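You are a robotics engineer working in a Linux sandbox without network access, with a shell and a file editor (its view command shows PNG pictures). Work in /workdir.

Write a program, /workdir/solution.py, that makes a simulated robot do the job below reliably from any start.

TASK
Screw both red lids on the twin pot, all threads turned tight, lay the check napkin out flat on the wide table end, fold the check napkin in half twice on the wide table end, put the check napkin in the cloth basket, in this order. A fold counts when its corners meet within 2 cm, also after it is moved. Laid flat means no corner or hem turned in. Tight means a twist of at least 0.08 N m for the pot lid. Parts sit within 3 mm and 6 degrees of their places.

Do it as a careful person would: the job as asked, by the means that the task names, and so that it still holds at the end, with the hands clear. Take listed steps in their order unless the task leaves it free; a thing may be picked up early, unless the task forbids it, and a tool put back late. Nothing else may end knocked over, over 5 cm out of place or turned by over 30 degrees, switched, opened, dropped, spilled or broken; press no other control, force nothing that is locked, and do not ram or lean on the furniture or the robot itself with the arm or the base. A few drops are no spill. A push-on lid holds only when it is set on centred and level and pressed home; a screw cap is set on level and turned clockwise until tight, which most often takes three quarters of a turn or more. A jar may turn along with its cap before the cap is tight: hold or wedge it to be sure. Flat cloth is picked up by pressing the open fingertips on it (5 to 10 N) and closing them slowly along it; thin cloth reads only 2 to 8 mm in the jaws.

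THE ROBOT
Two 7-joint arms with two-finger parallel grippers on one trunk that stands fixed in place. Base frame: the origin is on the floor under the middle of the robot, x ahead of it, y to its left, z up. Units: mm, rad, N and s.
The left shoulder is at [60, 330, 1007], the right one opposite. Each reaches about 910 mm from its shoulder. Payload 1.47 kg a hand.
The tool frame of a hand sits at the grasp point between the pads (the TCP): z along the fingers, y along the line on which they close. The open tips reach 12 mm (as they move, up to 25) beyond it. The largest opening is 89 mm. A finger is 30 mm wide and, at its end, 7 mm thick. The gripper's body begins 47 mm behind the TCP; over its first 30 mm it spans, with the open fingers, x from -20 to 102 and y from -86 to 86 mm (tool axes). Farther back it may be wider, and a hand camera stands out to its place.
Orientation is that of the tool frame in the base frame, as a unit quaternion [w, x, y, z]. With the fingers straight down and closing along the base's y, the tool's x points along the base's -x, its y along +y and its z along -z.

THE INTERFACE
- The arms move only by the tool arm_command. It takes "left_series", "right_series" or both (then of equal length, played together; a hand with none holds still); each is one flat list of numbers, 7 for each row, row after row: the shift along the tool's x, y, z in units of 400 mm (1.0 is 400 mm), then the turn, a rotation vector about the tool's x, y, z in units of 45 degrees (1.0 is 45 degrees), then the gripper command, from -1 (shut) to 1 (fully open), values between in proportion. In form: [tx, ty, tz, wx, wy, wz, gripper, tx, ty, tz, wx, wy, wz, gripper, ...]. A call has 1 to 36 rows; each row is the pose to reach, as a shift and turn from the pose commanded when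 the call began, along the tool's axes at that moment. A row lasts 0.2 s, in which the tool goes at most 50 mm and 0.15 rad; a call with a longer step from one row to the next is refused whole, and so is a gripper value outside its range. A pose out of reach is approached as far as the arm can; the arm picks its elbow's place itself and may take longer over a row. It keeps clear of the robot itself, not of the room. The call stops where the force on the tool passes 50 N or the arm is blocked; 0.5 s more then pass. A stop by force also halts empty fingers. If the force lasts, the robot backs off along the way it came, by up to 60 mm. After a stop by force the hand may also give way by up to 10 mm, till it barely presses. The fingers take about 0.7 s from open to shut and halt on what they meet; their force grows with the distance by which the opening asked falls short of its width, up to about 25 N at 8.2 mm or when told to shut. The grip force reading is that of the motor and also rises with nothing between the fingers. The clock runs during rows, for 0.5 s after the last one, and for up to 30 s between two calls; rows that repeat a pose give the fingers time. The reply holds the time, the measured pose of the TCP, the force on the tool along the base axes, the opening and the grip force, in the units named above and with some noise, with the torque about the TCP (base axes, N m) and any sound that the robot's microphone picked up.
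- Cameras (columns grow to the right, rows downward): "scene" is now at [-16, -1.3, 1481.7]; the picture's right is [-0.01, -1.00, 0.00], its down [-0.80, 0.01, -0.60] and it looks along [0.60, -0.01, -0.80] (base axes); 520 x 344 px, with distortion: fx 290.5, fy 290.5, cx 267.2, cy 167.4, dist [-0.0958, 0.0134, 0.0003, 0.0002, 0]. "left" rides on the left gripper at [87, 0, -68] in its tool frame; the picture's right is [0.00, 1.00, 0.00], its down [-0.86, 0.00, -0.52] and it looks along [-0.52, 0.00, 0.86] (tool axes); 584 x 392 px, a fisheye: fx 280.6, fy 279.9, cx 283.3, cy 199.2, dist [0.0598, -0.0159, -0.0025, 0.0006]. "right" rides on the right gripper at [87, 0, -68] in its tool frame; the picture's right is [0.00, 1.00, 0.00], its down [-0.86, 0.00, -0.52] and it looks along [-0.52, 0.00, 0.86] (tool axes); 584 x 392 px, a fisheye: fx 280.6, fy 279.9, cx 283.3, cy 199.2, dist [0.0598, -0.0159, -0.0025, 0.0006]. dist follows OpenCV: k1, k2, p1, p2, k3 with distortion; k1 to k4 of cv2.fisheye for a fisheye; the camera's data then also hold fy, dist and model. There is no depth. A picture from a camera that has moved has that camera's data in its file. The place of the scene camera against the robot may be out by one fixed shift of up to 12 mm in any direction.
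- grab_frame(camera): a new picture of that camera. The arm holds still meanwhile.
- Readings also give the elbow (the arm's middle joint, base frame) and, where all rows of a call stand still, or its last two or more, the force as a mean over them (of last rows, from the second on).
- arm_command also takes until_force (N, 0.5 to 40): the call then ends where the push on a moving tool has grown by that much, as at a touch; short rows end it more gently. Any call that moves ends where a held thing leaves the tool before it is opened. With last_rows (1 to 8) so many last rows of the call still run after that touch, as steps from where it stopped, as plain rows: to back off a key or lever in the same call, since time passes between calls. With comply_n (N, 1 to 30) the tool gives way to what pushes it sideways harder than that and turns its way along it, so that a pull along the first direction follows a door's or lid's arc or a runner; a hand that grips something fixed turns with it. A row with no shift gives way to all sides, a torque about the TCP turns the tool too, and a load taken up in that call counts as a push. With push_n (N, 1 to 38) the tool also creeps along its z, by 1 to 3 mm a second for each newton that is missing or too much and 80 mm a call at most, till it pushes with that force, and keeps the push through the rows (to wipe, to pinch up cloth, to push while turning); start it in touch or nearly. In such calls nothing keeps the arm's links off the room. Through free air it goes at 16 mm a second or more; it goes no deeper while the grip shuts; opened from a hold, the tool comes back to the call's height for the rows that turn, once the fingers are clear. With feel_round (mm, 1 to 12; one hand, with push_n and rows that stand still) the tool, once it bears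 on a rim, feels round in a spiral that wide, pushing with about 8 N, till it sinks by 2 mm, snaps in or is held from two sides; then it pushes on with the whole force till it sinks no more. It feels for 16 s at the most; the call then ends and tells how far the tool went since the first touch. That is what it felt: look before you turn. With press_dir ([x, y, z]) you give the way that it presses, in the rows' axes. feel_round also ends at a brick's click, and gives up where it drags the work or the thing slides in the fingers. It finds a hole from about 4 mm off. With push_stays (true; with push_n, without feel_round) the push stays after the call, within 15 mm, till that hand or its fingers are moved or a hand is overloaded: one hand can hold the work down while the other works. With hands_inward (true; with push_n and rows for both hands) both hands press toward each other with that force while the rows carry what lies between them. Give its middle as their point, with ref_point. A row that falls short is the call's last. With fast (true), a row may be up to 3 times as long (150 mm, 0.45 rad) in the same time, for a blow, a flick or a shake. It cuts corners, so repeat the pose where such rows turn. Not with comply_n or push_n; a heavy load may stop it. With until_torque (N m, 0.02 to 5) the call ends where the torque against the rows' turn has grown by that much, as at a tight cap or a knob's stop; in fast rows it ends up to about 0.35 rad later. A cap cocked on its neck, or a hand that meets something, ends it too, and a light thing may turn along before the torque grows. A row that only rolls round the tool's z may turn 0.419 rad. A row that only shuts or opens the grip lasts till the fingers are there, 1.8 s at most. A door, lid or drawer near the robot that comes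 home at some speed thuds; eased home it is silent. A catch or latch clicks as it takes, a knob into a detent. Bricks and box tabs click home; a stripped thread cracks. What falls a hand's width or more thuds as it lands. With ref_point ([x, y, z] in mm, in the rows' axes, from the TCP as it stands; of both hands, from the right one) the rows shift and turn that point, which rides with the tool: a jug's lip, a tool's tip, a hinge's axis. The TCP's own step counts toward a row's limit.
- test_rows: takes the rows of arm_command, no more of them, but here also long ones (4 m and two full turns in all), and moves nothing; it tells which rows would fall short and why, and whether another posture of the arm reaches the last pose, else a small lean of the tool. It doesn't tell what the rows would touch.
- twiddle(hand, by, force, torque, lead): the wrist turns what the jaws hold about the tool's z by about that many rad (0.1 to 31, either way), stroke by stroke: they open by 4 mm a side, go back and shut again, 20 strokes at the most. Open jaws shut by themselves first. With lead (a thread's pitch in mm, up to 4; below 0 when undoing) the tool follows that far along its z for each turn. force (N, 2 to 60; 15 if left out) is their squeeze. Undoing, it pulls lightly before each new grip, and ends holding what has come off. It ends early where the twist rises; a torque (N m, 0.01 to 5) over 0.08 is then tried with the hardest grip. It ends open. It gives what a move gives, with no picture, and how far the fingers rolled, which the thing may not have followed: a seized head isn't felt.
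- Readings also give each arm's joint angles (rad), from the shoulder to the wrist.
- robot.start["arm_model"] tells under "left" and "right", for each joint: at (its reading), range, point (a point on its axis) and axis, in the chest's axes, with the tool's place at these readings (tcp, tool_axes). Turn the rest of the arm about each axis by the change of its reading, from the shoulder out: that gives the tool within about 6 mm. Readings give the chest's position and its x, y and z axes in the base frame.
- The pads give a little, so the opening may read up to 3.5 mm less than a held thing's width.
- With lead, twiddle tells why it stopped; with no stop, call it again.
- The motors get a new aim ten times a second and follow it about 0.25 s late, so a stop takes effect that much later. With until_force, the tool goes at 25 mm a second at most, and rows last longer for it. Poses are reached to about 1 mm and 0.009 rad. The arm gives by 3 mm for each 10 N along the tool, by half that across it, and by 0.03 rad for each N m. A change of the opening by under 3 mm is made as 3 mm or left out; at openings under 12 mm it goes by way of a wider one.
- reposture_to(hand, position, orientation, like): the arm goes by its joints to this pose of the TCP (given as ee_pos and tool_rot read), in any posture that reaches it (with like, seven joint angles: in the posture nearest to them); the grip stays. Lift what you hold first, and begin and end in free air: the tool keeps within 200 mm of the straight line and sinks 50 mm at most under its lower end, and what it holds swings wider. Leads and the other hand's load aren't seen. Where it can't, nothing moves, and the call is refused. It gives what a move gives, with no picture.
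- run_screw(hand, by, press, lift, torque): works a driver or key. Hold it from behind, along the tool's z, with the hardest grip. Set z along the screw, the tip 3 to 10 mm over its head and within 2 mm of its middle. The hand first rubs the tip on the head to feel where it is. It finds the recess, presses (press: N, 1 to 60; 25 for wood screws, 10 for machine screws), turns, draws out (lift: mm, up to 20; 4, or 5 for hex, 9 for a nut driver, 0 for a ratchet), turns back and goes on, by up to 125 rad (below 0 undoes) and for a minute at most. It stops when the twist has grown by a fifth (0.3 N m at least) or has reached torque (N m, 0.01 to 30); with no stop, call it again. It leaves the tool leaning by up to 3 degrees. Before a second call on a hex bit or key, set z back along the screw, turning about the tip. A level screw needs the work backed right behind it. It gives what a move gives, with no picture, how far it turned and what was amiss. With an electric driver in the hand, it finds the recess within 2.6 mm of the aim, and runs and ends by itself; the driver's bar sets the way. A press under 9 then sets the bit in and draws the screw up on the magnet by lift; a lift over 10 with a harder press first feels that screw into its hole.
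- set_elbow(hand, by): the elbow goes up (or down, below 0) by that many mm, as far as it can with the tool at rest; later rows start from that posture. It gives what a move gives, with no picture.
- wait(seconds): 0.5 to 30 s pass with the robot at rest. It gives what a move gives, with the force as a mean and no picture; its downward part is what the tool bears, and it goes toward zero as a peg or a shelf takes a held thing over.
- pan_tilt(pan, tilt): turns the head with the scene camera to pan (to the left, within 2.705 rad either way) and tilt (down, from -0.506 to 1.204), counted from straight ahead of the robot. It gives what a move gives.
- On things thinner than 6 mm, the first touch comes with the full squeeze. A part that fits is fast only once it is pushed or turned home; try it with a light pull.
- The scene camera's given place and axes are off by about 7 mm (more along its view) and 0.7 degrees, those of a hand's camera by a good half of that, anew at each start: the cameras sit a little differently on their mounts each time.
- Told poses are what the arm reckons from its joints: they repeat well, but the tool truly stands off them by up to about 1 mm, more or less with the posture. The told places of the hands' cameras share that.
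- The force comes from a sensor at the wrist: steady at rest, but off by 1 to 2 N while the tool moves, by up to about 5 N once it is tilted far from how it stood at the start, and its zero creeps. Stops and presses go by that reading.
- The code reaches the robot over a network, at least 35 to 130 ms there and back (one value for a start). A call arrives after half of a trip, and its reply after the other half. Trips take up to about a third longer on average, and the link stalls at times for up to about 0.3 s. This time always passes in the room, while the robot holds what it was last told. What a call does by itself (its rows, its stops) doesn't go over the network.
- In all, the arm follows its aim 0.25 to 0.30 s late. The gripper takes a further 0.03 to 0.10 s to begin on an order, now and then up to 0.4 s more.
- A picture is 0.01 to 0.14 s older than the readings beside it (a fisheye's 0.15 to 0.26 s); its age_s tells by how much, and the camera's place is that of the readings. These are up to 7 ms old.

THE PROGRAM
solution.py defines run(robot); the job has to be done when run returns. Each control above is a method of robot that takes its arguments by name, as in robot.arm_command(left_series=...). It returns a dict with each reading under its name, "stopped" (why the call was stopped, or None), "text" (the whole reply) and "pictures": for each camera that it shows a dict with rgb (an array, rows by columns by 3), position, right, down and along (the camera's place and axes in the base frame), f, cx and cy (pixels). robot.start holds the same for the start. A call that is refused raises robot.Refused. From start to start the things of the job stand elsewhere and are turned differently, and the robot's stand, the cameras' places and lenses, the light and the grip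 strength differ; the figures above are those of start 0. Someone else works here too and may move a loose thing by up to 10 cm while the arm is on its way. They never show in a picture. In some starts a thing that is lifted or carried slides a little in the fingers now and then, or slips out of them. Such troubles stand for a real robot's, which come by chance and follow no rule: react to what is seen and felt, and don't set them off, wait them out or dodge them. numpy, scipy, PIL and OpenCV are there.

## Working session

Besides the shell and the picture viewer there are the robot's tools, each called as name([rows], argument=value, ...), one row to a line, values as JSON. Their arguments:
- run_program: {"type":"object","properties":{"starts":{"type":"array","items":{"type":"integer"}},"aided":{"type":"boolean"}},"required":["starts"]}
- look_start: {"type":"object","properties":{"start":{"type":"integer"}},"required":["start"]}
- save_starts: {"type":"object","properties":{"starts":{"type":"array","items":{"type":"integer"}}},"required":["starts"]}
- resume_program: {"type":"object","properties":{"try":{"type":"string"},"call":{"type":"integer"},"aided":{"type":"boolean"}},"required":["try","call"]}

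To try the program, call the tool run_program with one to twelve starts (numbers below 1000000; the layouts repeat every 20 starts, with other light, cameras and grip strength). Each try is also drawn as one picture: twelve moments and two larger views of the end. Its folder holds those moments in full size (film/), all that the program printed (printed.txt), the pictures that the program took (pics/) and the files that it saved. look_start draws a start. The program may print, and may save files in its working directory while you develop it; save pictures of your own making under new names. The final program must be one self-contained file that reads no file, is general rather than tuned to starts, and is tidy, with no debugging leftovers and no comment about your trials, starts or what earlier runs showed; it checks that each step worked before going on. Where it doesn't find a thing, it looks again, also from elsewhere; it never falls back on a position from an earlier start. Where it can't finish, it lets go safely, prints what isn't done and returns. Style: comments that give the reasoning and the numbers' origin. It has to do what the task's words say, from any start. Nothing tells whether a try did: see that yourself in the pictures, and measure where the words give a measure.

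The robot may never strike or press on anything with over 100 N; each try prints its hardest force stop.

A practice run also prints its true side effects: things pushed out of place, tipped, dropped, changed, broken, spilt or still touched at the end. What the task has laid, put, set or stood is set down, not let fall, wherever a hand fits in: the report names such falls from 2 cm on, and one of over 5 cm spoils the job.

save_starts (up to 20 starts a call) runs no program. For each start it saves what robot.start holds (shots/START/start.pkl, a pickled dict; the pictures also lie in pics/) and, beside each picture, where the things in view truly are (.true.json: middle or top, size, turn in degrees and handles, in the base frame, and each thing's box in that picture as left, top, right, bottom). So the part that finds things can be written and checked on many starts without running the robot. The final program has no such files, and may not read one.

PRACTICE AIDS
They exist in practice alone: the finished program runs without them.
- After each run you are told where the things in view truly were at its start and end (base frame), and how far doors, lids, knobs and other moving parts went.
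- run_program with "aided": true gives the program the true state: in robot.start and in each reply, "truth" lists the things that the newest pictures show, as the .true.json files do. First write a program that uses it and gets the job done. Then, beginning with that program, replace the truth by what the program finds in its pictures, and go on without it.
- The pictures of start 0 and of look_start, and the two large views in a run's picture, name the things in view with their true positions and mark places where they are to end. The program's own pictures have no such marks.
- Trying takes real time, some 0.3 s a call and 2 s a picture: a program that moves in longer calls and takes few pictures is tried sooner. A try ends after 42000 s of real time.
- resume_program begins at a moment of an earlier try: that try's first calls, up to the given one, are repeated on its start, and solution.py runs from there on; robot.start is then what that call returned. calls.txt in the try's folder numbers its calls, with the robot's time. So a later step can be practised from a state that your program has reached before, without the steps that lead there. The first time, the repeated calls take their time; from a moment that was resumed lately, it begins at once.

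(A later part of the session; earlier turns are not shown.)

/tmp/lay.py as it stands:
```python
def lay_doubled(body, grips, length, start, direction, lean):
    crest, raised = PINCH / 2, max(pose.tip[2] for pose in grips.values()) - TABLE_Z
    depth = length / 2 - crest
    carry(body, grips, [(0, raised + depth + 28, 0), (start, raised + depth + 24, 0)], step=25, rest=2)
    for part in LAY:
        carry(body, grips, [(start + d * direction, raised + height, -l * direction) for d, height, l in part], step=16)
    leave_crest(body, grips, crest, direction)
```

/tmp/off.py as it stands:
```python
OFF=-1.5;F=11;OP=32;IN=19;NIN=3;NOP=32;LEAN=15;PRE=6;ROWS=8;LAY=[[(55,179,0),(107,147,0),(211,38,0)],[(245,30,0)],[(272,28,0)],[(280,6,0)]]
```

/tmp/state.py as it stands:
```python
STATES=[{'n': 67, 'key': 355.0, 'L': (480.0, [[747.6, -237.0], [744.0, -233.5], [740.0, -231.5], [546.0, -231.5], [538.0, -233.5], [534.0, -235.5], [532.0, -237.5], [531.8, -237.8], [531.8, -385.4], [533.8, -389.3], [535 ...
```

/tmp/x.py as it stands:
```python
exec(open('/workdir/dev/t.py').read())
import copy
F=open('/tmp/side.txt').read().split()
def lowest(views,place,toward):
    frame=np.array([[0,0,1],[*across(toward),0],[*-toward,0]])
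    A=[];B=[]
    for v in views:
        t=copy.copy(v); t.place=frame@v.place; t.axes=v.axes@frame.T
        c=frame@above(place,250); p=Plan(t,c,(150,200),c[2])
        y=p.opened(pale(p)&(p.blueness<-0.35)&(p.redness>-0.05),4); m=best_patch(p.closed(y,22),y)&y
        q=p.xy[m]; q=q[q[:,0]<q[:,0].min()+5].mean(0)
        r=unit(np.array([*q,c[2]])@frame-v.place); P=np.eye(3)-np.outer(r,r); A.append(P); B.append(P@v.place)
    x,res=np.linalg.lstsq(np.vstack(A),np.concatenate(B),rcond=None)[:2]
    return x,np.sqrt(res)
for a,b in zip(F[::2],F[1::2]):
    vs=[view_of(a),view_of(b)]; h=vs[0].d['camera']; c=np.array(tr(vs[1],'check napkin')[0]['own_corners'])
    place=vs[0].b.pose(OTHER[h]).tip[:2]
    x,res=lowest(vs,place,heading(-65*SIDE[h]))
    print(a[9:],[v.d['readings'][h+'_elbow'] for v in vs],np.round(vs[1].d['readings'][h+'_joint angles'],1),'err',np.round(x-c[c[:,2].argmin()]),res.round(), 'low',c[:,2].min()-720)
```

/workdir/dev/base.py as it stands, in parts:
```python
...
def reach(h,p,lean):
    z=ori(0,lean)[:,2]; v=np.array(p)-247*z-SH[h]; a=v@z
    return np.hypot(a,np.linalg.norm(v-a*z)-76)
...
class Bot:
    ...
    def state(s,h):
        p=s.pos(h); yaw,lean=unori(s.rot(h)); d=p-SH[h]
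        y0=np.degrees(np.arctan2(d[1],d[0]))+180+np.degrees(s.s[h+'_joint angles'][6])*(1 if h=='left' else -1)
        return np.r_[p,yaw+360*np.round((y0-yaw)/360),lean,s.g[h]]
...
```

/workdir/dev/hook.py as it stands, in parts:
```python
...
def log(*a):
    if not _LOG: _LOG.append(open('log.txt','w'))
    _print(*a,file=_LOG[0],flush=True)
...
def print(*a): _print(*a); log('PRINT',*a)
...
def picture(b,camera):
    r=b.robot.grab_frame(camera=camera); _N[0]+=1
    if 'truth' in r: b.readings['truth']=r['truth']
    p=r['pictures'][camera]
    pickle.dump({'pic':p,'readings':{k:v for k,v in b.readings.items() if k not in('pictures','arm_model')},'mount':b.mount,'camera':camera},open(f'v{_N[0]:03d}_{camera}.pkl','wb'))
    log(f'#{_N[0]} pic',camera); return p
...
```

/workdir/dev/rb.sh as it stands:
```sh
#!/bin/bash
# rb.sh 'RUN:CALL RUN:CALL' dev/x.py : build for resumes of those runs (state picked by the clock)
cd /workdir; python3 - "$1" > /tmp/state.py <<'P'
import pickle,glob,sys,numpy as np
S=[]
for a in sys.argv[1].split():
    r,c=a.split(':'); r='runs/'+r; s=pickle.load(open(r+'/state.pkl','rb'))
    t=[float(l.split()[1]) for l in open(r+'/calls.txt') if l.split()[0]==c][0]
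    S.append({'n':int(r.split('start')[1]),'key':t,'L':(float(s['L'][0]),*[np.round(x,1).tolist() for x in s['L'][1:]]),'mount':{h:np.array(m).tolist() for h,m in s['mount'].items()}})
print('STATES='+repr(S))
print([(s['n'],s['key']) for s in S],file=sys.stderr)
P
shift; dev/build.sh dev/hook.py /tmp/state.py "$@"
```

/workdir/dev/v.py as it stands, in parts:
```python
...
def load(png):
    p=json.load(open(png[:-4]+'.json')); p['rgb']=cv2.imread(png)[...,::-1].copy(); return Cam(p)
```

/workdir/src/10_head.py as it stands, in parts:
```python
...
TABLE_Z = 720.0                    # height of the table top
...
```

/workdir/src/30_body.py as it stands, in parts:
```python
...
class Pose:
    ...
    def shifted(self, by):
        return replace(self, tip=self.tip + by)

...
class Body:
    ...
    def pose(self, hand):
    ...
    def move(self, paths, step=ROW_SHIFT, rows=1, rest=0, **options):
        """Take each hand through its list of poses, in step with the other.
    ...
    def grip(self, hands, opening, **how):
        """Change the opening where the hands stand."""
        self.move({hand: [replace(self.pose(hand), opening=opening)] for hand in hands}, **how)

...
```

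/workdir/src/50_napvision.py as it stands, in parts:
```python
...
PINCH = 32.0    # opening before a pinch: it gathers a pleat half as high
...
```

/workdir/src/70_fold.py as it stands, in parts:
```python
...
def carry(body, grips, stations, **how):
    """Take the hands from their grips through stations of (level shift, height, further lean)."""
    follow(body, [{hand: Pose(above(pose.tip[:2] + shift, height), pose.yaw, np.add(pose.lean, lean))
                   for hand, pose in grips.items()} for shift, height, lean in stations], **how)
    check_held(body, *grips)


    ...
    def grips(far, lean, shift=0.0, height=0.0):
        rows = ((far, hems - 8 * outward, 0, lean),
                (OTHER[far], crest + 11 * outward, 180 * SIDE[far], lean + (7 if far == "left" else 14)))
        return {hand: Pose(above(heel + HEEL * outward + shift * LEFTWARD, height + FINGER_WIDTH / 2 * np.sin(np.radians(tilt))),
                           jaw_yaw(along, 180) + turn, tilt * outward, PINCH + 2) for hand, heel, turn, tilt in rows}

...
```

```bash
cd /workdir; cat src/60_spread.py
```

```text
# ---------------------------------------------------------------- holding the napkin

AHEAD, LEFTWARD = np.array([1.0, 0.0]), np.array([0.0, 1.0])
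ANY_WAY = heading(np.arange(0, 180, 15))
HELD = 0.7          # the jaws read 1.6 or more with cloth between them, and 0 without


def overview(body, layout):
    """The napkin from high over the gap, or from other sides if need be; the layout is renewed too."""
    centre = layout.spot(TABLE_DEPTH / 2)
    for hand, height, lean in (("right", 420, 20), ("left", 440, 20), ("right", 520, 28)):
        with suppress(Setback):
            view = body.look_at(hand, above(layout.spot(120), 0), height, lean=lean, alone=True)
            # A napkin that lies on the tray or in the basket may hide them; they then keep their places.
            with suppress(Setback):
                layout.survey(view, centre, (260, 560))
            # The floor is as pale as the napkin's white, so the plan begins behind the front edge.
            return Napkin(view, layout.spot(8 + 210), (210, 520))
    raise Setback("the napkin is nowhere in view")


def close_look(body, hand, place, alone=False):
    """The napkin round that place, from straight above so that raised cloth isn't seen displaced."""
    return Napkin(body.look_at(hand, above(place, 0), 260, lean=12, alone=alone), place, 170)


def two_views(body, near, height, lean, floor=0.0):
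    """The napkin near that place, seen with the camera turned toward the robot and away from it.

    A hand camera's tilt shifts what it sees by up to 10 mm; in the mean of the two views that cancels."""
    hand = "left" if near[1] > 60 else "right"
    back = np.clip(180 - 170 * SIDE[hand], *(arm_bearing(hand, near) + np.array([15, 345])))
    views = [body.look_at(hand, above(near, 0), height, *how, alone=True) for how in ((180, lean), (back, 0))]
    return [Napkin(view, near, (220, 330), TABLE_Z + floor + 2) for view in views]


def mean_corners(views):
    return np.mean([napkin.corners() for napkin in views], 0)


def check_held(body, *hands):
    if any(body.opening(hand) < HELD for hand in hands):
        raise Setback("the napkin is not in the fingers")


def touch_down(body, poses):
    """Bring the fingertips down to just over the cloth; from the basket's height on, by feel."""
    def at(pose, height):
        return pose.shifted([0, 0, height - drawn_back(pose.opening)])

    body.move({hand: [leaning(hand, at(pose, 100)), at(pose, BASKET_HEIGHT + 10)] for hand, pose in poses.items()}, rows=2)
    if body.move({hand: [at(pose, 6)] for hand, pose in poses.items()}, step=5, until_force=8):
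        raise Setback("a finger landed on something")


def pinch(body, poses, force=6):
    """Press the open fingertips on the cloth and close them slowly along it."""
    touch_down(body, poses)
    level = {hand: replace(pose, tip=np.array([*pose.tip[:2], body.pose(hand).tip[2]])) for hand, pose in poses.items()}
    # Slowly is 5 mm a row, 25 mm a second.
    opening = next(iter(poses.values())).opening
    steps = [opening] * 4 + list(np.linspace(opening, 0, int(opening / 5) + 1))
    body.move({hand: [replace(pose, opening=step) for step in steps] for hand, pose in level.items()}, push_n=force)
    # Friction may hold the jaws ajar till they are off the table.
    body.move({hand: [body.pose(hand).shifted([0, 0, 8])] for hand in poses}, rows=3)
    check_held(body, *poses)


def carried(body, hand, place, height, yaw=None):
    """The hand with its fingertips there, upright or leaning ahead as far as reach demands."""
    pose = replace(body.pose(hand), tip=above(place, height), lean=(0.0, 0.0))
    return leaning(hand, pose if yaw is None else replace(pose, yaw=yaw), AHEAD)


def carry_both(body, layout, span, stations, yaws=None, aside=0.0, **how):
    """Take both hands, span apart, through stations of (distance behind the front edge, height)."""
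    body.move({hand: [carried(body, hand, layout.spot(behind, aside + side * span / 2), height, (yaws or {}).get(hand))
                      for behind, height in stations] for hand, side in SIDE.items()}, **how)
    check_held(body, *SIDE)


def hand_span(body):
    return distance(body.pose("left").tip, body.pose("right").tip)


def let_go(body, *hands, away=(0.0, 0.0)):
    """Open just enough to free the pleat, and rise off it."""
    body.grip(hands, PINCH + 14)
    body.move({hand: [leaning(hand, body.pose(hand).shifted([*away, 60]))] for hand in hands}, step=25)


def part_hands(body, *hands):
    """Hands that stand close move sideways first, or their cameras would meet as they turn."""
    if hands and hand_span(body) < 260:
        body.move({hand: [leaning(hand, body.pose(hand).shifted([0, 260 / len(hands) * SIDE[hand], 50]))] for hand in hands})


def put_down(body, layout):
    """Lay what is held on the middle of the table, and clear the hands away."""
    holding = [hand for hand in SIDE if body.asked[hand] == 0 and body.opening(hand) >= HELD]
    empty = [hand for hand in SIDE if hand not in holding]
    if empty:
        let_go(body, *empty)
        part_hands(body, *empty)
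        body.park(*empty)
    if holding:
        poses = {hand: body.pose(hand) for hand in holding}
        middle = np.mean([pose.tip for pose in poses.values()], 0)
        narrow = min(1.0, (layout.gap - 160) / hand_span(body))
        # Hands that stand close keep the lean that holds their wrists apart.
        close = hand_span(body) < 130
        body.move({hand: [leaning(hand, Pose(above(layout.spot(170) + narrow * (pose.tip - middle)[:2], height),
                                             pose.yaw, np.multiply(close, pose.lean)), AHEAD)
                          for height in (max(middle[2] - TABLE_Z, 70), 20)] for hand, pose in poses.items()}, step=25)
        let_go(body, *holding)
        part_hands(body, *holding)


def recover(body, layout, setback):
    """Say what went wrong and free the hands; a stop on the way leaves them less far to go."""
    print("napkin:", setback)
    for _ in range(3):
        with suppress(Setback):
            return put_down(body, layout)


# ---------------------------------------------------------------- spreading the napkin

NEAR_HEM = 25.0     # where the spread napkin begins, behind the table's front edge
OVERHANG = 8.0      # the hem then hangs 50 mm over the edge; at 90 its weight would draw the napkin off
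# Joint angles that hold a hand level with the elbow up. Left to itself it may swing 300 mm out to the side.
LEVEL_POSTURE = (0.5, 0.1, -0.5, 2.7, 2.0, 1.6, -2.8)


def hang(body, layout, behind, height, yaws=None):
    """Hang the napkin taut between the hands; returns how far apart they then are."""
    poses = {hand: body.pose(hand) for hand in SIDE}
    # Unless told otherwise the hands turn as the line between them does, so that the cloth isn't twisted.
    turn = 90 - bearing(poses["left"].tip - poses["right"].tip)
    yaws = {hand: np.clip(pose.yaw + turn, 70, 290) for hand, pose in poses.items()} | (yaws or {})
    carry_both(body, layout, hand_span(body) - 10, [(150, max(height, 220)), (behind, height)], yaws, step=35)
    carry_both(body, layout, DIAGONAL, [(behind, height)], step=5, until_force=1.5)
    return hand_span(body)


def pinch_tip(body, layout, hand, near, choose, closings, yaw=None):
    """Pinch the tip that choose picks from a close look near that place.

    With one fingertip on more layers than the other a pinch fails; it is then tried another way."""
    for attempt in range(3):
        napkin = close_look(body, hand, near)
        near = choose(napkin)
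        pose = napkin.pinch_near(layout, hand, near, closings, yaw, margin=2 + 4 * attempt)
        with suppress(Setback):
            return pinch(body, {hand: pose})
        let_go(body, hand)
        closings = heading(pose.yaw + np.arange(-45, 46, 15))
    raise Setback("the pinch takes no cloth")


def catch_lowest(body, layout, holder):
    """Hang the napkin from one hand, over the table, and shut the other on its lowest corner."""
    free = OTHER[holder]
    place, toward = np.array([max(layout.front + 100, 620), 0.0]), heading(-65 * SIDE[free])

    def level(tip, back, aside=0):
        return Pose(tip + [*aside * across(toward) - back * toward, 0], 180 + bearing(toward), 95 * toward, OPEN)

    held, height = body.pose(holder), 700
    body.move({holder: [leaning(holder, held.shifted([0, 0, 60])),
                        leaning(holder, Pose(above(place, height), np.clip(held.yaw, 120, 240)))],
               free: body.way_to(free, parked(free))}, step=35)
    body.reposture(free, level(above(place, 225), 150, -110 * SIDE[free]), LEVEL_POSTURE)
    for attempt in range(4):
        views = []
        for aside in (-110, 110):
            body.go(free, level(above(place, 225), 150, aside * SIDE[free]), rest=3)
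            views.append(body.look(free))
        corner, miss = lowest_corner(views, place, toward)
        check_held(body, holder)
        if corner is None:
            height -= 100
        elif miss < 20 + 6 * attempt and distance(corner[:2], place) < 130:
            body.go(free, level(corner + [0, 0, 6], 110), step=35)
            body.go(free, level(corner + [0, 0, 6], -25), step=20)
            body.grip([free], 0, rows=5)
            if body.opening(free) >= HELD:
                return
            body.go(free, level(corner, 150), step=25)
        # Turned, the napkin shows its corners from another side.
        body.go(holder, leaning(holder, Pose(above(place, max(height, 500)), (180, 110, 250, 180)[attempt])))
    raise Setback("the hanging napkin's corner can't be caught")


def swap_to_flap(body, layout):
    """Lay the stretched diagonal down, and move one hand on to the corner of the upper half.

    The halves hang together. Drawn over the front edge, their corners come last and lie out flat."""
    span = min(hand_span(body) - 40, layout.gap - 45)
    carry_both(body, layout, span, [(-15, 290), (-15, 170), (215, 60), (275, BASKET_HEIGHT + 7)], aside=10, step=25, rest=2)
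    flaps = Napkin(View(body.picture("scene")), layout.spot(150), (190, 290))
    grips = {hand: body.pose(hand).tip[:2] for hand in SIDE}
    middle = np.mean(list(grips.values()), 0)

    def flap_corner(napkin, hand):
        """On that hand's side, the point with the longest way round from grip to grip."""
        points = napkin.outline[SIDE[hand] * (napkin.outline[:, 1] - middle[1]) > 15]
        if not len(points):
            raise Setback("the halves don't lie out")
        return points[sum(np.linalg.norm(points - grip, axis=1) for grip in grips.values()).argmax()]

    corners = {hand: flap_corner(flaps, hand) for hand in SIDE}
    hems = {hand: unit(grips[OTHER[hand]] - corner) for hand, corner in corners.items()}
    hand = upper_half(flaps, np.mean(list(corners.values()), 0) + 85 * AHEAD)
    let_go(body, hand)
    pinch_tip(body, layout, hand, corners[hand], lambda napkin: flap_corner(napkin, hand),
              heading(bearing(hems[hand]) + np.array([90, 80, 100, 70, 110])), bearing(hems[hand]))
    return hand


def upper_half(flaps, overlap):
    """Where the halves overlap, the checks run along the upper one's long hem, 30 degrees off the fold."""
    return max(SIDE, key=lambda hand: flaps.stripes(overlap, heading(-62 * SIDE[hand])))


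def hangs_open(body):
    """Whether the head sees the whole napkin hang between the hands, with nothing slung over the hem."""
    axes = wall_axes(AHEAD)
    centre = axes @ (np.mean([body.pose(hand).tip for hand in SIDE], 0) - [0, 0, SHORT / 2])
    return Napkin(View(body.picture("scene")).turned(axes), centre, (190, 260), centre[2]).area > 0.75 * LONG * SHORT


def take_long_hem(body, layout, tip):
    """From a pinch near that place, end with the napkin hanging open by a long hem.

    What hangs lowest is always a corner, and from a corner it is the opposite one."""
    holder = "left" if tip[1] > layout.spot(0)[1] else "right"
    body.park(OTHER[holder])
    pinch_tip(body, layout, holder, tip, lambda napkin: min(napkin.tips(), key=lambda place: distance(place, tip)), ANY_WAY)
    for _ in range(4):
        catch_lowest(body, layout, holder)
        holder = OTHER[holder]
        # A caught corner leaves the jaws on the camera's side, which so must face the other hand.
        # Each grip lies 15 to 35 mm in from its corner.
        if hang(body, layout, 150, 400, {hand: 180 - 90 * side for hand, side in SIDE.items()}) > DIAGONAL - 60:
            holder = swap_to_flap(body, layout)
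            span = hang(body, layout, 260, SHORT + 20, {OTHER[holder]: 180 + 90 * SIDE[holder]})
            if LONG - 90 < span < LONG + 10 and hangs_open(body):
                return
        body.grip([OTHER[holder]], OPEN)
    raise Setback("found no long hem")


def take_near_hem(body, layout, napkin):
    """Pinch the two near corners of a napkin that is spread already."""
    ends = dict(zip(("left", "right"), napkin.corners()))
    along = unit(ends["left"] - ends["right"])
    square = heading(bearing(across(along)) + np.array([0, -10, 10]))
    pinch(body, {hand: napkin.pinch_near(layout, hand, end, square, 180 + 90 * SIDE[hand]) for hand, end in ends.items()})
    hang(body, layout, 260, SHORT + 20)


def lay_back(body, layout):
    """Draw the hanging napkin toward the robot, till the pinched hem can hang over the front edge."""
    span = hand_span(body) - 6
    carry_both(body, layout, span, [(315, SHORT + 5)], step=35, rest=2)
    carry_both(body, layout, span, [(255, 228), (195, 195), (40, 60), (-OVERHANG, 20)], step=22)
    let_go(body, *SIDE, away=(-10, 0))


def draw_out(body, layout, napkin):
    """Press near the far corners and slide them to their places; the near hem trails over the edge."""
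    far = dict(zip(("right", "left"), napkin.corners()[2:]))
    along = unit(far["left"] - far["right"])
    half = min(distance(*far.values()) + 24, LONG + 8) / 2
    ends = {hand: pinch_pose(layout, hand, layout.spot(NEAR_HEM + SHORT - 24, side * (half - 60)), LEFTWARD, yaw=180)
            for hand, side in SIDE.items()}
    starts = {hand: replace(end, tip=np.array([*far[hand] - 60 * SIDE[hand] * along + 24 * across(along), end.tip[2]]))
              for hand, end in ends.items()}
    touch_down(body, starts)
    slide(body, {hand: (ends[hand].tip - starts[hand].tip)[:2] for hand in SIDE})


def slide(body, shifts):
    """Press the fingertips on the cloth under them and slide it over the table, which has less friction."""
    body.move({hand: [body.pose(hand), body.pose(hand).shifted([*shift, 0])] for hand, shift in shifts.items()},
              rows=5, step=8, push_n=5.5)
    body.move({hand: [leaning(hand, body.pose(hand).shifted([0, 0, 50]))] for hand in shifts}, step=25)


def is_flat(napkin):
    """A hem turned in is a strip of 20 mm or more, and so is the gap at a corner turned in."""
    misfit = np.abs(side_lengths(napkin.corners()) - [LONG, SHORT, LONG, SHORT])
    return napkin.area > 0.96 * LONG * SHORT and misfit.max() < 15 and napkin.corner_gaps().max() < 15


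def spread(body, layout):
    """Work from any heap to a napkin that lies open, and return its middle."""
    step, draws = None, 0
    for _ in range(20):
        try:
            napkin = overview(body, layout)
            corners = napkin.corners()
            if draws and corners[2:, 0].min() < layout.front + NEAR_HEM + SHORT - 14:
                draws -= 1
                draw_out(body, layout, napkin)
                continue
            if is_flat(napkin) and corners[:, 0].min() > layout.front + 10:
                return napkin.middle
            draws = 0
            if step is take_long_hem and napkin.area > 0.85 * LONG * SHORT:
                step = take_near_hem
                take_near_hem(body, layout, napkin)
            else:
                step = take_long_hem
                # Of a napkin that lies folded, the far right corner is a loose one.
                take_long_hem(body, layout, corners[2] if napkin.corner_gaps().max() < 15 else napkin.tips()[0])
            lay_back(body, layout)
            draws = 2
        except Setback as setback:
            recover(body, layout, setback)
            draws = 0
    raise Setback("the napkin doesn't come to lie flat")


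def skew(corners):
    """By how much the diagonal from the near left corner is the longer one."""
    return distance(corners[0], corners[2]) - distance(corners[1], corners[3])


def corner_press(layout, hand, corner, inward):
    """The shut hand with the lowest part of its fingertips on that corner, or as near as leaves room to slide."""
    for by, (closing, yaw) in product((7, 12, 17, 22), ((AHEAD, 180 + 90 * SIDE[hand]), (LEFTWARD, 180))):
        with suppress(Setback):
            place = corner + [7, by] * inward
            lean = pinch_pose(layout, hand, place, closing, 0, yaw).lean
            tilt = np.hypot(*lean)
            pose = pinch_pose(layout, hand, place + 12 * lean / max(tilt, 10), closing, 0, yaw)
            if (tilt == 0 or closing is LEFTWARD) and layout.has_room(pose.shifted([0, -6 * inward[1], 0])):
                return pose
    raise Setback("no room to press a corner")


def iron(body, layout, corners, tucked, ends, stretch):
    """Press two opposite corners flat, and then slide each that far outward.

    A tip that stands up is brushed outward. One that is tucked down props up a little tent,
    which is pressed inward so that the tip stays where it is."""
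    paths, shifts = {}, {}
    for hand, index in ends.items():
        inward = np.sign(corners.mean(0) - corners[index])
        press = corner_press(layout, hand, corners[index], inward)
        first, second = ((-3, 12), (6, 3)) if tucked[index] else ((12, 6), (-1, 4))
        paths[hand] = [press.shifted([*by * inward, height]) for by, height in (first, second)]
        shifts[hand] = stretch * unit(corners[index] - corners.mean(0)) - 6 * tucked[index] * inward
    touch_down(body, {hand: path[0].shifted([0, 0, -6]) for hand, path in paths.items()})
    body.move({hand: path[1:] for hand, path in paths.items()}, rows=4)
    slide(body, shifts)


def smooth(body, layout, middle):
    """Make the open napkin square and its corners flat, and return the corners.

    The weave keeps some skew from hanging by a diagonal, and the tips keep their creases:
    a curled one would turn in as the hem lands in a fold."""
    diagonals = [{"left": 0, "right": 2}, {"left": 3, "right": 1}]
    for attempt in range(4):
        views = two_views(body, middle, 410, 0)
        corners = mean_corners(views)
        # Each corner is judged in the view from across the napkin, where only a tent looks blunt:
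        # 25 to 28 wide over a tip that is tucked in, 16 to 21 over one that only points down.
        widths = np.array([views[index // 2].bluntness(corner) for index, corner in enumerate(corners)])
        longer, shorter = diagonals if skew(corners) > 0 else diagonals[::-1]
        if attempt and abs(skew(corners)) < 5 + 2 * attempt and widths.max() < 23:
            return corners
        if attempt < 3:
            if not attempt or widths[list(longer.values())].max() >= 23:
                iron(body, layout, corners, widths > 16, longer, 0)
            # As one diagonal grows, the other shrinks by as much.
            iron(body, layout, corners, widths > 16, shorter, 1 + abs(skew(corners)) / 4)
    raise Setback("a corner doesn't come to lie flat")
```

```bash
cd /workdir; python3 -c "
import pickle,numpy as np
for r in ('060_start67','061_start76'):
    s=pickle.load(open('runs/'+r+'/state.pkl','rb')); f,t,b,p=s['L']; t=np.array(t); b=np.array(b); print(r,f,t[:,1].max(),b[:,1].min(),b[:,0].min(),b[:,0].max())
"
sed -i 's/far,near=.left.,.right.; st=-45/far,near="left","right"; st=ST/' dev/q12.py
echo 'OFF=-1.5;F=11;OP=32;IN=19;NIN=3;NOP=32;LEAN=15;PRE=6;ROWS=8;ST=-110;LAY=[[(55,179,2),(107,147,8),(211,40,28),(250,14,35)]]' > /tmp/off.py
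dev/rb.sh '060_start67:164' /tmp/off.py /tmp/lay.py dev/q12.py; cat dev/ql.sh; tail -25 runs/081_*/log.txt | cut -c1-330
```

```text
060_start67 480.0 -231.5 282.5 540.9 748.3
061_start76 330.0 -110.0 374.0 338.9 548.2
#!/bin/bash
grep "^#.*t=\|^END" /workdir/runs/$1*/log.txt | tail -n +${2:-3} | sed -E 's/ j=\[[^]]*\]//g; s/ tz[-0-9.]*//g; s/ y[0-9]+ l\[[^]]*\] e[0-9.]*//g; s/\{[^}]*\}//; s/ F\[[-0-9.]*,[-0-9.]*,/ F[/g; s/ t=[0-9.]*//; s/ o0[.0-9]*//; s/  +/ /g' | cut -c1-200
STATE 67
>> fold_crosswise
#1 t=359.8 L[637,39,47] y180 l[15,0] e2.6 op31.6 F[0.4,-0.3,0.8] tz0.03 j=[0.3,0.7,0.2,1.7,-0.5,0.6,0.8] R[523,34,51] y361 l[22,0] e1.2 op32.4 F[-0.1,-0.3,0.0] tz0.01 j=[0.3,0.5,0.5,2.0,-1.0,0.6,-1.7]     | [[638,246,721],[646,-170,721],[645,-173,722],[641,239,721]] top730 o0.52
#2 pic left
END middle left 34.1
#3 pic right
END middle right 34.7
#4 t=361.4 L[639,32,49] y180 l[15,0] e0.9 op31.6 F[0.3,0.1,1.1] tz0.01 j=[0.3,0.7,0.2,1.7,-0.5,0.6,0.9] R[523,34,50] y360 l[22,0] e0.6 op32.4 F[-0.4,0.1,0.2] tz-0.01 j=[0.3,0.5,0.5,2.0,-1.0,0.6,-1.7]     | [[638,246,721],[646,-170,721],[645,-173,722],[641,239,721]] top730 o0.52
#5 t=363.6 L[638.1,33.0,9.7] y180 l[15,0] e0.4 op31.6 F[0.4,-0.2,1.1] tz0.02 j=[0.3,0.8,0.2,1.7,-0.5,0.5,0.9] R[522.0,33.1,11.0] y360 l[22,0] e0.5 op32.4 F[-0.3,0.1,0.0] tz-0.01 j=[0.3,0.6,0.4,2.0,-1.1,0.5,-1.6]  {'until_force': 8}   | [[638,246,721],[646,-170,721],[645,-173,722],[641,239,721]] top730 o0.52
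#6 t=373.0 L[643.8,31.4,4.4] y181 l[15,0] e7.9 op2.8 F[0.0,0.7,10.6] tz0.03 j=[0.3,0.8,0.2,1.7,-0.5,0.5,0.9] R[530.0,37.1,5.8] y360 l[23,1] e9.9 op2.4 F[-0.2,0.8,12.2] tz-0.03 j=[0.3,0.7,0.4,1.9,-1.1,0.5,-1.6]  {'push_n': 11}   | [[655,226,721],[644,-159,721],[642,-160,722],[657,220,721]] top736 o0.47
#7 t=374.4 L[641.1,32.5,5.8] y180 l[15,0] e9.0 op2.4 F[0.0,0.1,1.1] tz0.0 j=[0.3,0.8,0.2,1.7,-0.5,0.5,0.9] R[528.1,33.7,6.8] y360 l[22,0] e9.8 op2.4 F[-0.1,0.1,-0.1] tz-0.01 j=[0.3,0.6,0.4,1.9,-1.1,0.5,-1.6]     | [[651,225,721],[644,-159,721],[643,-160,722],[652,218,721]] top738 o0.47
SNAP up 2.4 2.4
#8 pic left
#9 t=378.0 L[637,-51,219] y180 l[15,0] e1.2 op2.4 F[-0.2,-0.1,0.9] tz0.01 j=[0.3,0.7,0.5,1.3,-0.5,1.1,0.9] R[523,-50,219] y360 l[22,0] e0.3 op2.4 F[0.3,-0.1,-0.1] tz0.0 j=[-0.0,0.0,0.7,2.1,-0.4,0.7,-2.3]     | [[647,-37,741],[644,-55,741],[648,-59,745],[646,-36,748]] top948 o0.05
#10 t=383.2 L[637,161,45] y180 l[15,0] e1.6 op2.4 F[-1.6,-0.2,0.7] tz0.02 j=[-0.1,0.6,0.4,1.9,-0.6,0.5,0.7] R[521,161,43] y360 l[22,0] e0.8 op2.4 F[1.7,-0.3,0.0] tz0.01 j=[0.5,0.8,0.5,1.6,-1.0,0.8,-1.6]     | [[645,-4,722],[645,-15,721],[644,-23,723],[647,6,721]] top774 o0.24
#11 t=385.5 L[636,195,35] y180 l[15,0] e0.8 op2.4 F[-0.6,-0.3,0.8] tz0.03 j=[-0.2,0.6,0.5,2.0,-0.7,0.5,0.8] R[521,196,36] y360 l[22,0] e0.9 op2.4 F[0.6,-0.2,-0.1] tz0.0 j=[0.6,0.9,0.5,1.4,-0.9,0.9,-1.7]     | [[644,19,723],[647,11,721],[645,7,722],[646,27,722]] top765 o0.24
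#12 t=386.6 L[637,222,34] y180 l[15,0] e0.3 op2.4 F[-0.9,-0.1,0.7] tz0.02 j=[-0.3,0.6,0.6,2.0,-0.8,0.5,0.8] R[521,222,33] y360 l[22,0] e0.8 op2.4 F[1.2,-0.1,0.1] tz-0.01 j=[0.7,1.0,0.5,1.2,-0.9,0.9,-1.7]     | [[644,44,723],[647,36,721],[646,33,722],[646,52,722]] top763 o0.24
#13 t=387.6 L[636.0,229.2,11.7] y180 l[15,0] e0.6 op2.4 F[-0.8,-0.3,1.3] tz0.01 j=[-0.3,0.6,0.5,2.0,-0.8,0.4,0.8] R[520.5,230.9,12.0] y361 l[22,0] e0.8 op2.4 F[1.0,0.0,1.6] tz0.0 j=[0.7,1.1,0.5,1.2,-0.9,0.9,-1.7]     | [[644,46,722],[646,40,721],[644,37,723],[646,54,722]] top741 o0.25
#14 t=388.6 L[637.0,229.2,11.7] y180 l[15,0] e1.0 op15.6 F[0.2,-0.2,1.0] tz0.02 j=[-0.3,0.6,0.5,2.0,-0.8,0.4,0.8] R[520.0,230.6,11.4] y361 l[22,0] e0.9 op15.2 F[-0.2,-0.1,0.1] tz0.0 j=[0.7,1.1,0.5,1.2,-0.9,0.9,-1.7]     | [[645,47,722],[647,40,721],[644,37,722],[647,55,722]] top743 o0.25
#15 t=390.6 L[637,246,82] y180 l[15,0] e0.5 op15.6 F[0.4,0.1,0.6] tz0.02 j=[-0.6,0.6,0.8,2.0,-0.8,0.6,0.7] R[520,246,81] y361 l[22,0] e0.7 op15.2 F[0.2,-0.2,-0.2] tz0.01 j=[0.7,1.0,0.5,1.1,-0.9,1.0,-1.8]     | [[645,47,722],[647,40,721],[644,37,722],[647,55,722]] top743 o0.25
END [[645.0, 47.0, 722.0], [647.0, 40.0, 721.0], [644.0, 37.0, 722.0], [647.0, 55.0, 722.0]] [7.3, 10.0, 8.2, 4.4, 15.0, 18.2][(67, 355.0)]
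```

resume_program(try="060_start67", call=164, aided=true)

```text
start 67: the program ran to its end; ended at 387 s after 12 calls; force stops 0; side effects: none; picture: runs/082_start67/film.png
truly, at the start (base frame, mm): twin pot middle [690.0, -310.0, 759.0], turned -90.0 degrees; pot lid middle [585.0, -265.0, 731.0], turned -90.0 degrees; pot lid middle [585.0, -355.0, 731.0], turned -90.0 degrees; check napkin middle [681.0, 20.0, 739.0], its own corners [[618.0, 74.0, 724.0], [660.0, -60.0, 731.0], [633.0, -91.0, 738.0], [725.0, 94.0, 721.0]], 30% lying open; wide table end top [665.0, 0.0, 720.0], turned 90.0 degrees; cloth basket top [643.0, 409.0, 724.0], turned -89.0 degrees; dish cloth middle [581.0, -601.0, 723.0], its own corners [[644.0, -657.0, 721.0], [645.0, -650.0, 723.0], [642.0, -650.0, 724.0], [639.0, -655.0, 725.0]], 27% lying open; cloth basket middle [643.0, 409.0, 737.0], turned -89.0 degrees; food container middle [760.0, -590.0, 746.0], turned 94.0 degrees
truly, at the end (base frame, mm): twin pot middle [692.0, -311.0, 759.0], turned -94.0 degrees; pot lid middle [695.0, -270.0, 790.0], turned -98.0 degrees; pot lid middle [690.0, -352.0, 790.0], turned -94.0 degrees; check napkin middle [580.0, 42.0, 724.0], its own corners [[643.0, -58.0, 721.0], [642.0, -61.0, 721.0], [649.0, -57.0, 726.0], [649.0, -44.0, 724.0]], 25% lying open; wide table end top [665.0, 0.0, 720.0], turned 90.0 degrees; cloth basket top [643.0, 409.0, 724.0], turned -89.0 degrees; cloth basket middle [643.0, 409.0, 737.0], turned -89.0 degrees; wide bowl middle [1012.0, 123.0, 761.0], turned 90.0 degrees; ribbed bowl middle [1020.0, 279.0, 761.0], turned 90.0 degrees; pastry wrapper middle [1048.0, 138.0, 730.0], its own corners [[1067.0, 118.0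, 740.0], [1058.0, 161.0, 747.0], [1031.0, 157.0, 724.0], [1031.0, 112.0, 724.0]], 93% lying open
```

```bash
cd /workdir; dev/ql.sh 082 5
```

```text
#5 L[638.7,32.5,9.6] op32.0 F[1.1] R[522.4,32.6,11.5] op32.4 F[-0.1] | [[638,246,721],[646,-170,721],[645,-173,722],[641,239,721]] top730
#6 L[643.7,30.6,4.3] op4.4 F[10.7] R[530.3,35.0,6.0] op3.2 F[11.8] | [[653,226,721],[643,-159,721],[642,-160,723],[655,220,721]] top736
#7 L[641.4,32.6,6.3] op2.0 F[1.1] R[528.1,33.1,8.1] op2.8 F[0.2] | [[651,225,721],[644,-160,721],[642,-160,722],[653,219,721]] top738
#9 L[637,-115,218] op2.0 F[0.5] R[523,-114,219] op2.8 F[0.1] | [[647,-94,742],[645,-106,741],[652,-108,749],[648,-92,750]] top950
#10 L[636,134,20] op2.0 F[1.2] R[521,135,20] op2.8 F[-0.4] | [[643,-58,721],[642,-61,721],[649,-57,726],[649,-44,724]] top750
#11 L[637,134,20] op15.2 F[0.9] R[520,135,19] op14.8 F[-0.4] | [[643,-58,721],[642,-61,721],[649,-57,726],[649,-44,724]] top748
#12 L[635,151,90] op15.2 F[1.5] R[520,152,90] op14.8 F[-0.6] | [[643,-58,721],[642,-61,721],[649,-57,726],[649,-44,724]] top747
END [[643.0, -58.0, 721.0], [642.0, -61.0, 721.0], [649.0, -57.0, 726.0], [649.0, -44.0, 724.0]] [3.2, 7.9, 15.5, 9.5, 18.6, 13.2]
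```

```bash
cd /workdir
cat > /tmp/lay.py <<'E'
def lay_doubled(body, grips, length, start, direction, lean):
    crest, raised = PINCH / 2, max(pose.tip[2] for pose in grips.values()) - TABLE_Z
    depth = length / 2 - crest
    carry(body, grips, [(0, raised + depth + 28, 0), (start, raised + depth + 24, 0)], step=25, rest=2)
    for part in LAY:
        carry(body, grips, [(start + d * direction, raised + height, -l * direction) for d, height, l in part], step=16)
    body.grip(grips, 15)
    base = {h: replace(body.pose(h), tip=np.array([*body.pose(h).tip[:2], p.tip[2]])) for h, p in grips.items()}
    for part in FLAT:
        body.move({h: [replace(p.shifted([*a * direction, z]), opening=o) for a, z, o in part] for h, p in base.items()}, step=6)
        if part is not FLAT[-1]: log('SNAP flat',0,0); body.picture('scene')
E
echo 'OFF=-1.5;F=11;OP=32;IN=19;NIN=3;NOP=32;LEAN=15;PRE=6;ROWS=8;ST=-45;LAY=[[(55,179,0),(107,147,0),(211,38,0),(250,6,0)]];FLAT=[[(0,32,15),(-14,30,0)],[(1,14,0)],[(14,3,0)],[(14,60,0)]]' > /tmp/off.py
sed -i "s/if part is not FLAT\[-1\].*//" /tmp/lay.py
dev/rb.sh '060_start67:164' /tmp/off.py /tmp/lay.py dev/q12.py
```

```text
[(67, 355.0)]
```

resume_program(try="060_start67", call=164, aided=true)

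```text
start 67: the program ran to its end; ended at 391 s after 15 calls; force stops 0; side effects: none; picture: runs/083_start67/film.png
truly, at the start (base frame, mm): twin pot middle [690.0, -310.0, 759.0], turned -90.0 degrees; pot lid middle [585.0, -265.0, 731.0], turned -90.0 degrees; pot lid middle [585.0, -355.0, 731.0], turned -90.0 degrees; check napkin middle [681.0, 20.0, 739.0], its own corners [[618.0, 74.0, 724.0], [660.0, -60.0, 731.0], [633.0, -91.0, 738.0], [725.0, 94.0, 721.0]], 30% lying open; wide table end top [665.0, 0.0, 720.0], turned 90.0 degrees; cloth basket top [643.0, 409.0, 724.0], turned -89.0 degrees; dish cloth middle [581.0, -601.0, 723.0], its own corners [[644.0, -657.0, 721.0], [645.0, -650.0, 723.0], [642.0, -650.0, 724.0], [639.0, -655.0, 725.0]], 27% lying open; cloth basket middle [643.0, 409.0, 737.0], turned -89.0 degrees; food container middle [760.0, -590.0, 746.0], turned 94.0 degrees
truly, at the end (base frame, mm): twin pot middle [692.0, -311.0, 759.0], turned -94.0 degrees; pot lid middle [695.0, -270.0, 790.0], turned -98.0 degrees; pot lid middle [690.0, -352.0, 790.0], turned -94.0 degrees; check napkin middle [580.0, 116.0, 723.0], its own corners [[646.0, 16.0, 723.0], [641.0, 11.0, 721.0], [652.0, 21.0, 725.0], [650.0, 29.0, 724.0]], 26% lying open; wide table end top [665.0, 0.0, 720.0], turned 90.0 degrees; cloth basket top [643.0, 409.0, 724.0], turned -89.0 degrees; cloth basket middle [643.0, 409.0, 737.0], turned -89.0 degrees; pastry brush middle [795.0, 540.0, 726.0], turned -94.0 degrees; wide bowl middle [1012.0, 123.0, 761.0], turned 90.0 degrees; ribbed bowl middle [1020.0, 279.0, 761.0], turned 90.0 degrees; pastry wrapper middle [1048.0, 138.0, 730.0], its own corners [[1067.0, 118.0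, 740.0], [1058.0, 161.0, 747.0], [1031.0, 157.0, 724.0], [1031.0, 112.0, 724.0]], 93% lying open
```

```bash
cd /workdir; dev/ql.sh 083 4
```

```text
#4 L[638,32,49] op32.0 F[1.1] R[523,34,51] op32.4 F[0.0] | [[638,246,721],[646,-170,721],[645,-173,722],[641,239,721]] top730
#5 L[638.6,32.6,9.8] op32.0 F[1.0] R[522.4,32.7,10.7] op32.4 F[-0.1] | [[638,246,721],[646,-170,721],[645,-173,722],[641,239,721]] top729
#6 L[643.1,31.5,4.2] op2.8 F[11.2] R[529.5,36.8,5.8] op2.8 F[11.4] | [[652,226,721],[644,-159,721],[645,-158,722],[654,220,721]] top737
#7 L[640.1,32.1,6.4] op2.4 F[1.2] R[528.4,33.5,6.9] op2.8 F[0.1] | [[648,225,721],[644,-159,721],[647,-158,722],[650,219,721]] top739
#9 L[637,-50,219] op2.4 F[0.8] R[522,-50,219] op2.8 F[-0.2] | [[648,-41,742],[640,-58,740],[653,-56,752],[648,-31,752]] top949
#10 L[635.7,200.2,13.4] op2.4 F[1.1] R[520.3,201.5,13.1] op2.8 F[0.0] | [[646,15,723],[640,6,721],[642,7,724],[650,29,724]] top743
#11 L[635.6,200.0,13.2] op15.6 F[1.0] R[520.1,201.5,12.8] op14.8 F[0.1] | [[646,15,723],[640,6,721],[642,7,724],[650,29,724]] top744
#12 L[636,186,33] op0.0 F[0.9] R[521,187,36] op0.0 F[-0.1] | [[646,15,723],[640,6,721],[642,7,724],[650,29,724]] top745
#13 L[635,200,18] op0.0 F[0.8] R[520,204,20] op0.0 F[0.1] | [[646,15,723],[640,6,721],[642,7,724],[650,29,724]] top741
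#14 L[635.6,214.6,6.8] op0.0 F[1.2] R[520.4,215.1,8.8] op0.0 F[0.3] | [[646,16,723],[641,11,721],[652,21,725],[650,29,724]] top739
#15 L[636,214,64] op0.0 F[0.5] R[520,215,65] op0.0 F[-0.1] | [[646,16,723],[641,11,721],[652,21,725],[650,29,724]] top738
END [[646.0, 16.0, 723.0], [641.0, 11.0, 721.0], [652.0, 21.0, 725.0], [650.0, 29.0, 724.0]] [7.3, 8.1, 13.6, 15.4, 20.3, 8.3]
```

```bash
cd /workdir; cat dev/z.py; for r in 079 070 067; do echo $r; dev/ql.sh $r 1 | tail -8; done; python3 dev/z.py 2 079 081 082 083
```

```text
import sys,re
exec(open('/workdir/dev/t.py').read())
ims=[]
for r in sys.argv[2:]:
  for f in sorted(glob.glob(f'/workdir/runs/{r}*/log.txt')):
    L=open(f).read().split('\n')
    for i,l in enumerate(L):
        if l.startswith('SNAP'):
            m=re.match(r'#(\d+) pic (\w+)',L[i+1]); d=pickle.load(open(f'{f[:-7]}v{int(m[1]):03d}_{m[2]}.pkl','rb'))
            im=d['pic']['rgb'][215:320,215:355,::-1][::-1,::-1]
            im=cv2.resize((255*(im/255.)**0.7).astype(np.uint8),None,fx=1.8,fy=1.8,interpolation=cv2.INTER_CUBIC); cv2.putText(im,f.split('/')[-2].replace('_start','/')+l[4:],(3,12),0,0.4,(255,255,0)); ims.append(im)
grid(ims,int(sys.argv[1]))
079
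#5 L[637.2,35.5,9.9] op32.0 F[1.3] R[522.1,35.1,10.9] op32.4 F[-0.2] | [[638,246,721],[646,-170,721],[645,-173,722],[641,239,721]] top730
#6 L[643.0,32.9,4.3] op2.8 F[13.0] R[530.1,37.7,5.3] op3.2 F[9.2] | [[656,226,721],[647,-158,721],[645,-159,722],[658,219,721]] top736
#7 L[640.3,34.6,5.4] op2.8 F[1.4] R[527.7,35.9,8.8] op3.2 F[-0.3] | [[656,225,721],[647,-157,721],[646,-158,722],[658,219,721]] top737
#9 L[637,-48,218] op2.8 F[0.8] R[523,-47,218] op3.2 F[-0.1] | [[650,-31,741],[651,-47,744],[654,-51,747],[650,-30,749]] top950
#10 L[635.3,200.7,12.6] op2.8 F[1.7] R[519.8,202.5,12.4] op3.2 F[0.1] | [[645,14,721],[646,11,721],[644,8,725],[648,27,724]] top744
#11 L[635.3,201.2,12.6] op14.8 F[1.0] R[518.8,202.8,12.1] op15.2 F[0.0] | [[645,14,721],[646,11,721],[644,8,725],[648,27,724]] top745
#12 L[635,217,82] op14.8 F[1.1] R[519,219,83] op15.2 F[-0.3] | [[645,14,721],[646,11,721],[644,8,725],[648,27,724]] top741
END [[645.0, 14.0, 721.0], [646.0, 11.0, 721.0], [644.0, 8.0, 725.0], [648.0, 27.0, 724.0]] [3.2, 7.3, 13.7, 5.4, 16.4, 19.4]
070
#3 L[647.1,37.0,10.6] op34.4 F[0.9] R[533.7,37.3,11.2] op34.0 F[0.1] | [[638,246,721],[646,-170,721],[645,-173,722],[641,239,721]] top730
#4 L[651.6,35.6,5.0] op4.8 F[8.4] R[539.0,36.7,5.8] op2.4 F[8.4] | [[651,227,721],[647,-157,721],[645,-158,722],[653,220,721]] top737
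#5 L[649.9,36.9,7.0] op2.0 F[1.3] R[537.5,35.5,7.4] op2.4 F[0.1] | [[650,226,721],[647,-157,721],[646,-158,722],[652,220,721]] top738
#6 L[648,-32,215] op2.0 F[1.0] R[534,-33,217] op2.4 F[0.1] | [[642,-22,737],[641,-37,738],[646,-40,741],[640,-18,742]] top946
#7 L[647.2,214.9,13.4] op2.4 F[7.1] R[531.3,215.0,12.5] op2.4 F[0.9] | [[642,27,722],[645,22,721],[645,22,724],[643,34,722]] top743
#8 L[647.1,214.8,14.1] op16.0 F[1.1] R[529.5,215.7,12.3] op15.6 F[0.0] | [[642,28,722],[645,23,721],[646,22,724],[644,35,722]] top743
#9 L[647,233,80] op16.0 F[0.6] R[530,232,82] op15.6 F[-0.2] | [[642,28,722],[645,23,721],[646,22,724],[644,35,722]] top740
END [[642.0, 28.0, 722.0], [645.0, 23.0, 721.0], [646.0, 22.0, 724.0], [644.0, 35.0, 722.0]] [5.9, 7.5, 7.3, 3.3, 12.1, 13.3]
067
#5 L[650.6,37.4,9.5] op34.4 F[1.1] R[532.6,36.4,9.8] op34.0 F[0.3] | [[638,246,721],[646,-170,721],[644,-173,722],[641,239,721]] top730
#6 L[652.4,36.2,4.3] op4.0 F[5.3] R[537.3,37.5,5.5] op4.0 F[4.3] | [[644,231,721],[648,-157,721],[648,-156,722],[646,224,721]] top737
#8 L[651.7,36.9,13.7] op4.0 F[0.9] R[536.1,35.8,14.1] op4.0 F[-0.1] | [[644,230,721],[648,-157,721],[648,-156,722],[646,224,721]] top745
#10 L[649,-32,215] op4.0 F[0.4] R[532,-33,217] op4.0 F[-0.2] | [[640,-22,734],[638,-32,734],[643,-35,738],[641,-20,742]] top945
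#11 L[648.9,215.9,11.4] op4.0 F[2.3] R[531.9,215.1,10.9] op4.0 F[0.3] | [[642,23,722],[645,21,722],[648,22,729],[645,36,726]] top741
#12 L[648.7,216.3,10.1] op16.0 F[1.1] R[531.7,215.1,10.8] op16.0 F[0.0] | [[642,23,722],[645,21,722],[648,22,729],[646,36,726]] top739
#13 L[649,233,80] op16.0 F[0.6] R[533,232,81] op16.0 F[-0.3] | [[642,23,722],[645,21,722],[648,22,729],[646,36,726]] top736
END [[642.0, 23.0, 722.0], [645.0, 21.0, 722.0], [648.0, 22.0, 729.0], [646.0, 36.0, 726.0]] [3.6, 9.3, 14.2, 7.7, 15.6, 14.5]
```

View /tmp/m.png

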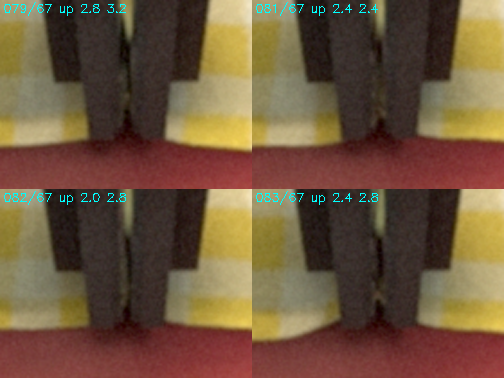

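```bash
cd /workdir
cat > /tmp/lay.py <<'E'
def lay_doubled(body, grips, length, start, direction, lean):
    crest, raised = PINCH / 2, max(pose.tip[2] for pose in grips.values()) - TABLE_Z
    depth = length / 2 - crest
    carry(body, grips, [(0, raised + depth + 28, 0), (start, raised + depth + 24, 0)], step=25, rest=2)
    for part in LAY:
        carry(body, grips, [(start + d * direction, raised + height, -l * direction) for d, height, l in part], step=16)
    body.grip(grips, 15)
    base = {h: replace(body.pose(h), tip=np.array([*body.pose(h).tip[:2], p.tip[2]])) for h, p in grips.items()}
    for part in FLAT:
        if isinstance(part, int): body.move({h: [body.pose(h)] for h in base}, rows=4, push_n=part)
        else: body.move({h: [replace(p.shifted([*a * direction, z]), opening=o) for a, z, o in part] for h, p in base.items()}, step=6)
E
echo 'OFF=0;F=11;OP=34;IN=19;NIN=3;NOP=34;LEAN=15;PRE=6;ROWS=8;ST=-45;LAY=[[(55,179,0),(107,147,0),(211,38,0),(250,6,0)]];FLAT=[[(0,32,15),(-14,30,0)],[(10,7,0),(16,4,0)],4,[(16,60,0)]]' > /tmp/off.py
dev/rb.sh '060_start67:164' /tmp/off.py /tmp/lay.py dev/q12.py
```

```text
[(67, 355.0)]
```

resume_program(try="060_start67", call=164, aided=true)

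```text
start 67: the program ran to its end; ended at 393 s after 15 calls; force stops 0; side effects: none; picture: runs/084_start67/film.png
truly, at the start (base frame, mm): twin pot middle [690.0, -310.0, 759.0], turned -90.0 degrees; pot lid middle [585.0, -265.0, 731.0], turned -90.0 degrees; pot lid middle [585.0, -355.0, 731.0], turned -90.0 degrees; check napkin middle [681.0, 20.0, 739.0], its own corners [[618.0, 74.0, 724.0], [660.0, -60.0, 731.0], [633.0, -91.0, 738.0], [725.0, 94.0, 721.0]], 30% lying open; wide table end top [665.0, 0.0, 720.0], turned 90.0 degrees; cloth basket top [643.0, 409.0, 724.0], turned -89.0 degrees; dish cloth middle [581.0, -601.0, 723.0], its own corners [[644.0, -657.0, 721.0], [645.0, -650.0, 723.0], [642.0, -650.0, 724.0], [639.0, -655.0, 725.0]], 27% lying open; cloth basket middle [643.0, 409.0, 737.0], turned -89.0 degrees; food container middle [760.0, -590.0, 746.0], turned 94.0 degrees
truly, at the end (base frame, mm): twin pot middle [692.0, -311.0, 759.0], turned -94.0 degrees; pot lid middle [695.0, -270.0, 790.0], turned -98.0 degrees; pot lid middle [690.0, -352.0, 790.0], turned -94.0 degrees; check napkin middle [577.0, 112.0, 723.0], its own corners [[633.0, 6.0, 721.0], [631.0, 3.0, 721.0], [649.0, 17.0, 723.0], [641.0, 22.0, 724.0]], 27% lying open; wide table end top [665.0, 0.0, 720.0], turned 90.0 degrees; cloth basket top [643.0, 409.0, 724.0], turned -89.0 degrees; cloth basket middle [643.0, 409.0, 737.0], turned -89.0 degrees; pastry brush middle [795.0, 540.0, 726.0], turned -94.0 degrees; wide bowl middle [1012.0, 123.0, 761.0], turned 90.0 degrees; ribbed bowl middle [1020.0, 279.0, 761.0], turned 90.0 degrees; pastry wrapper middle [1048.0, 138.0, 730.0], its own corners [[1067.0, 118.0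, 740.0], [1058.0, 161.0, 747.0], [1031.0, 157.0, 724.0], [1031.0, 112.0, 724.0]], 93% lying open
```

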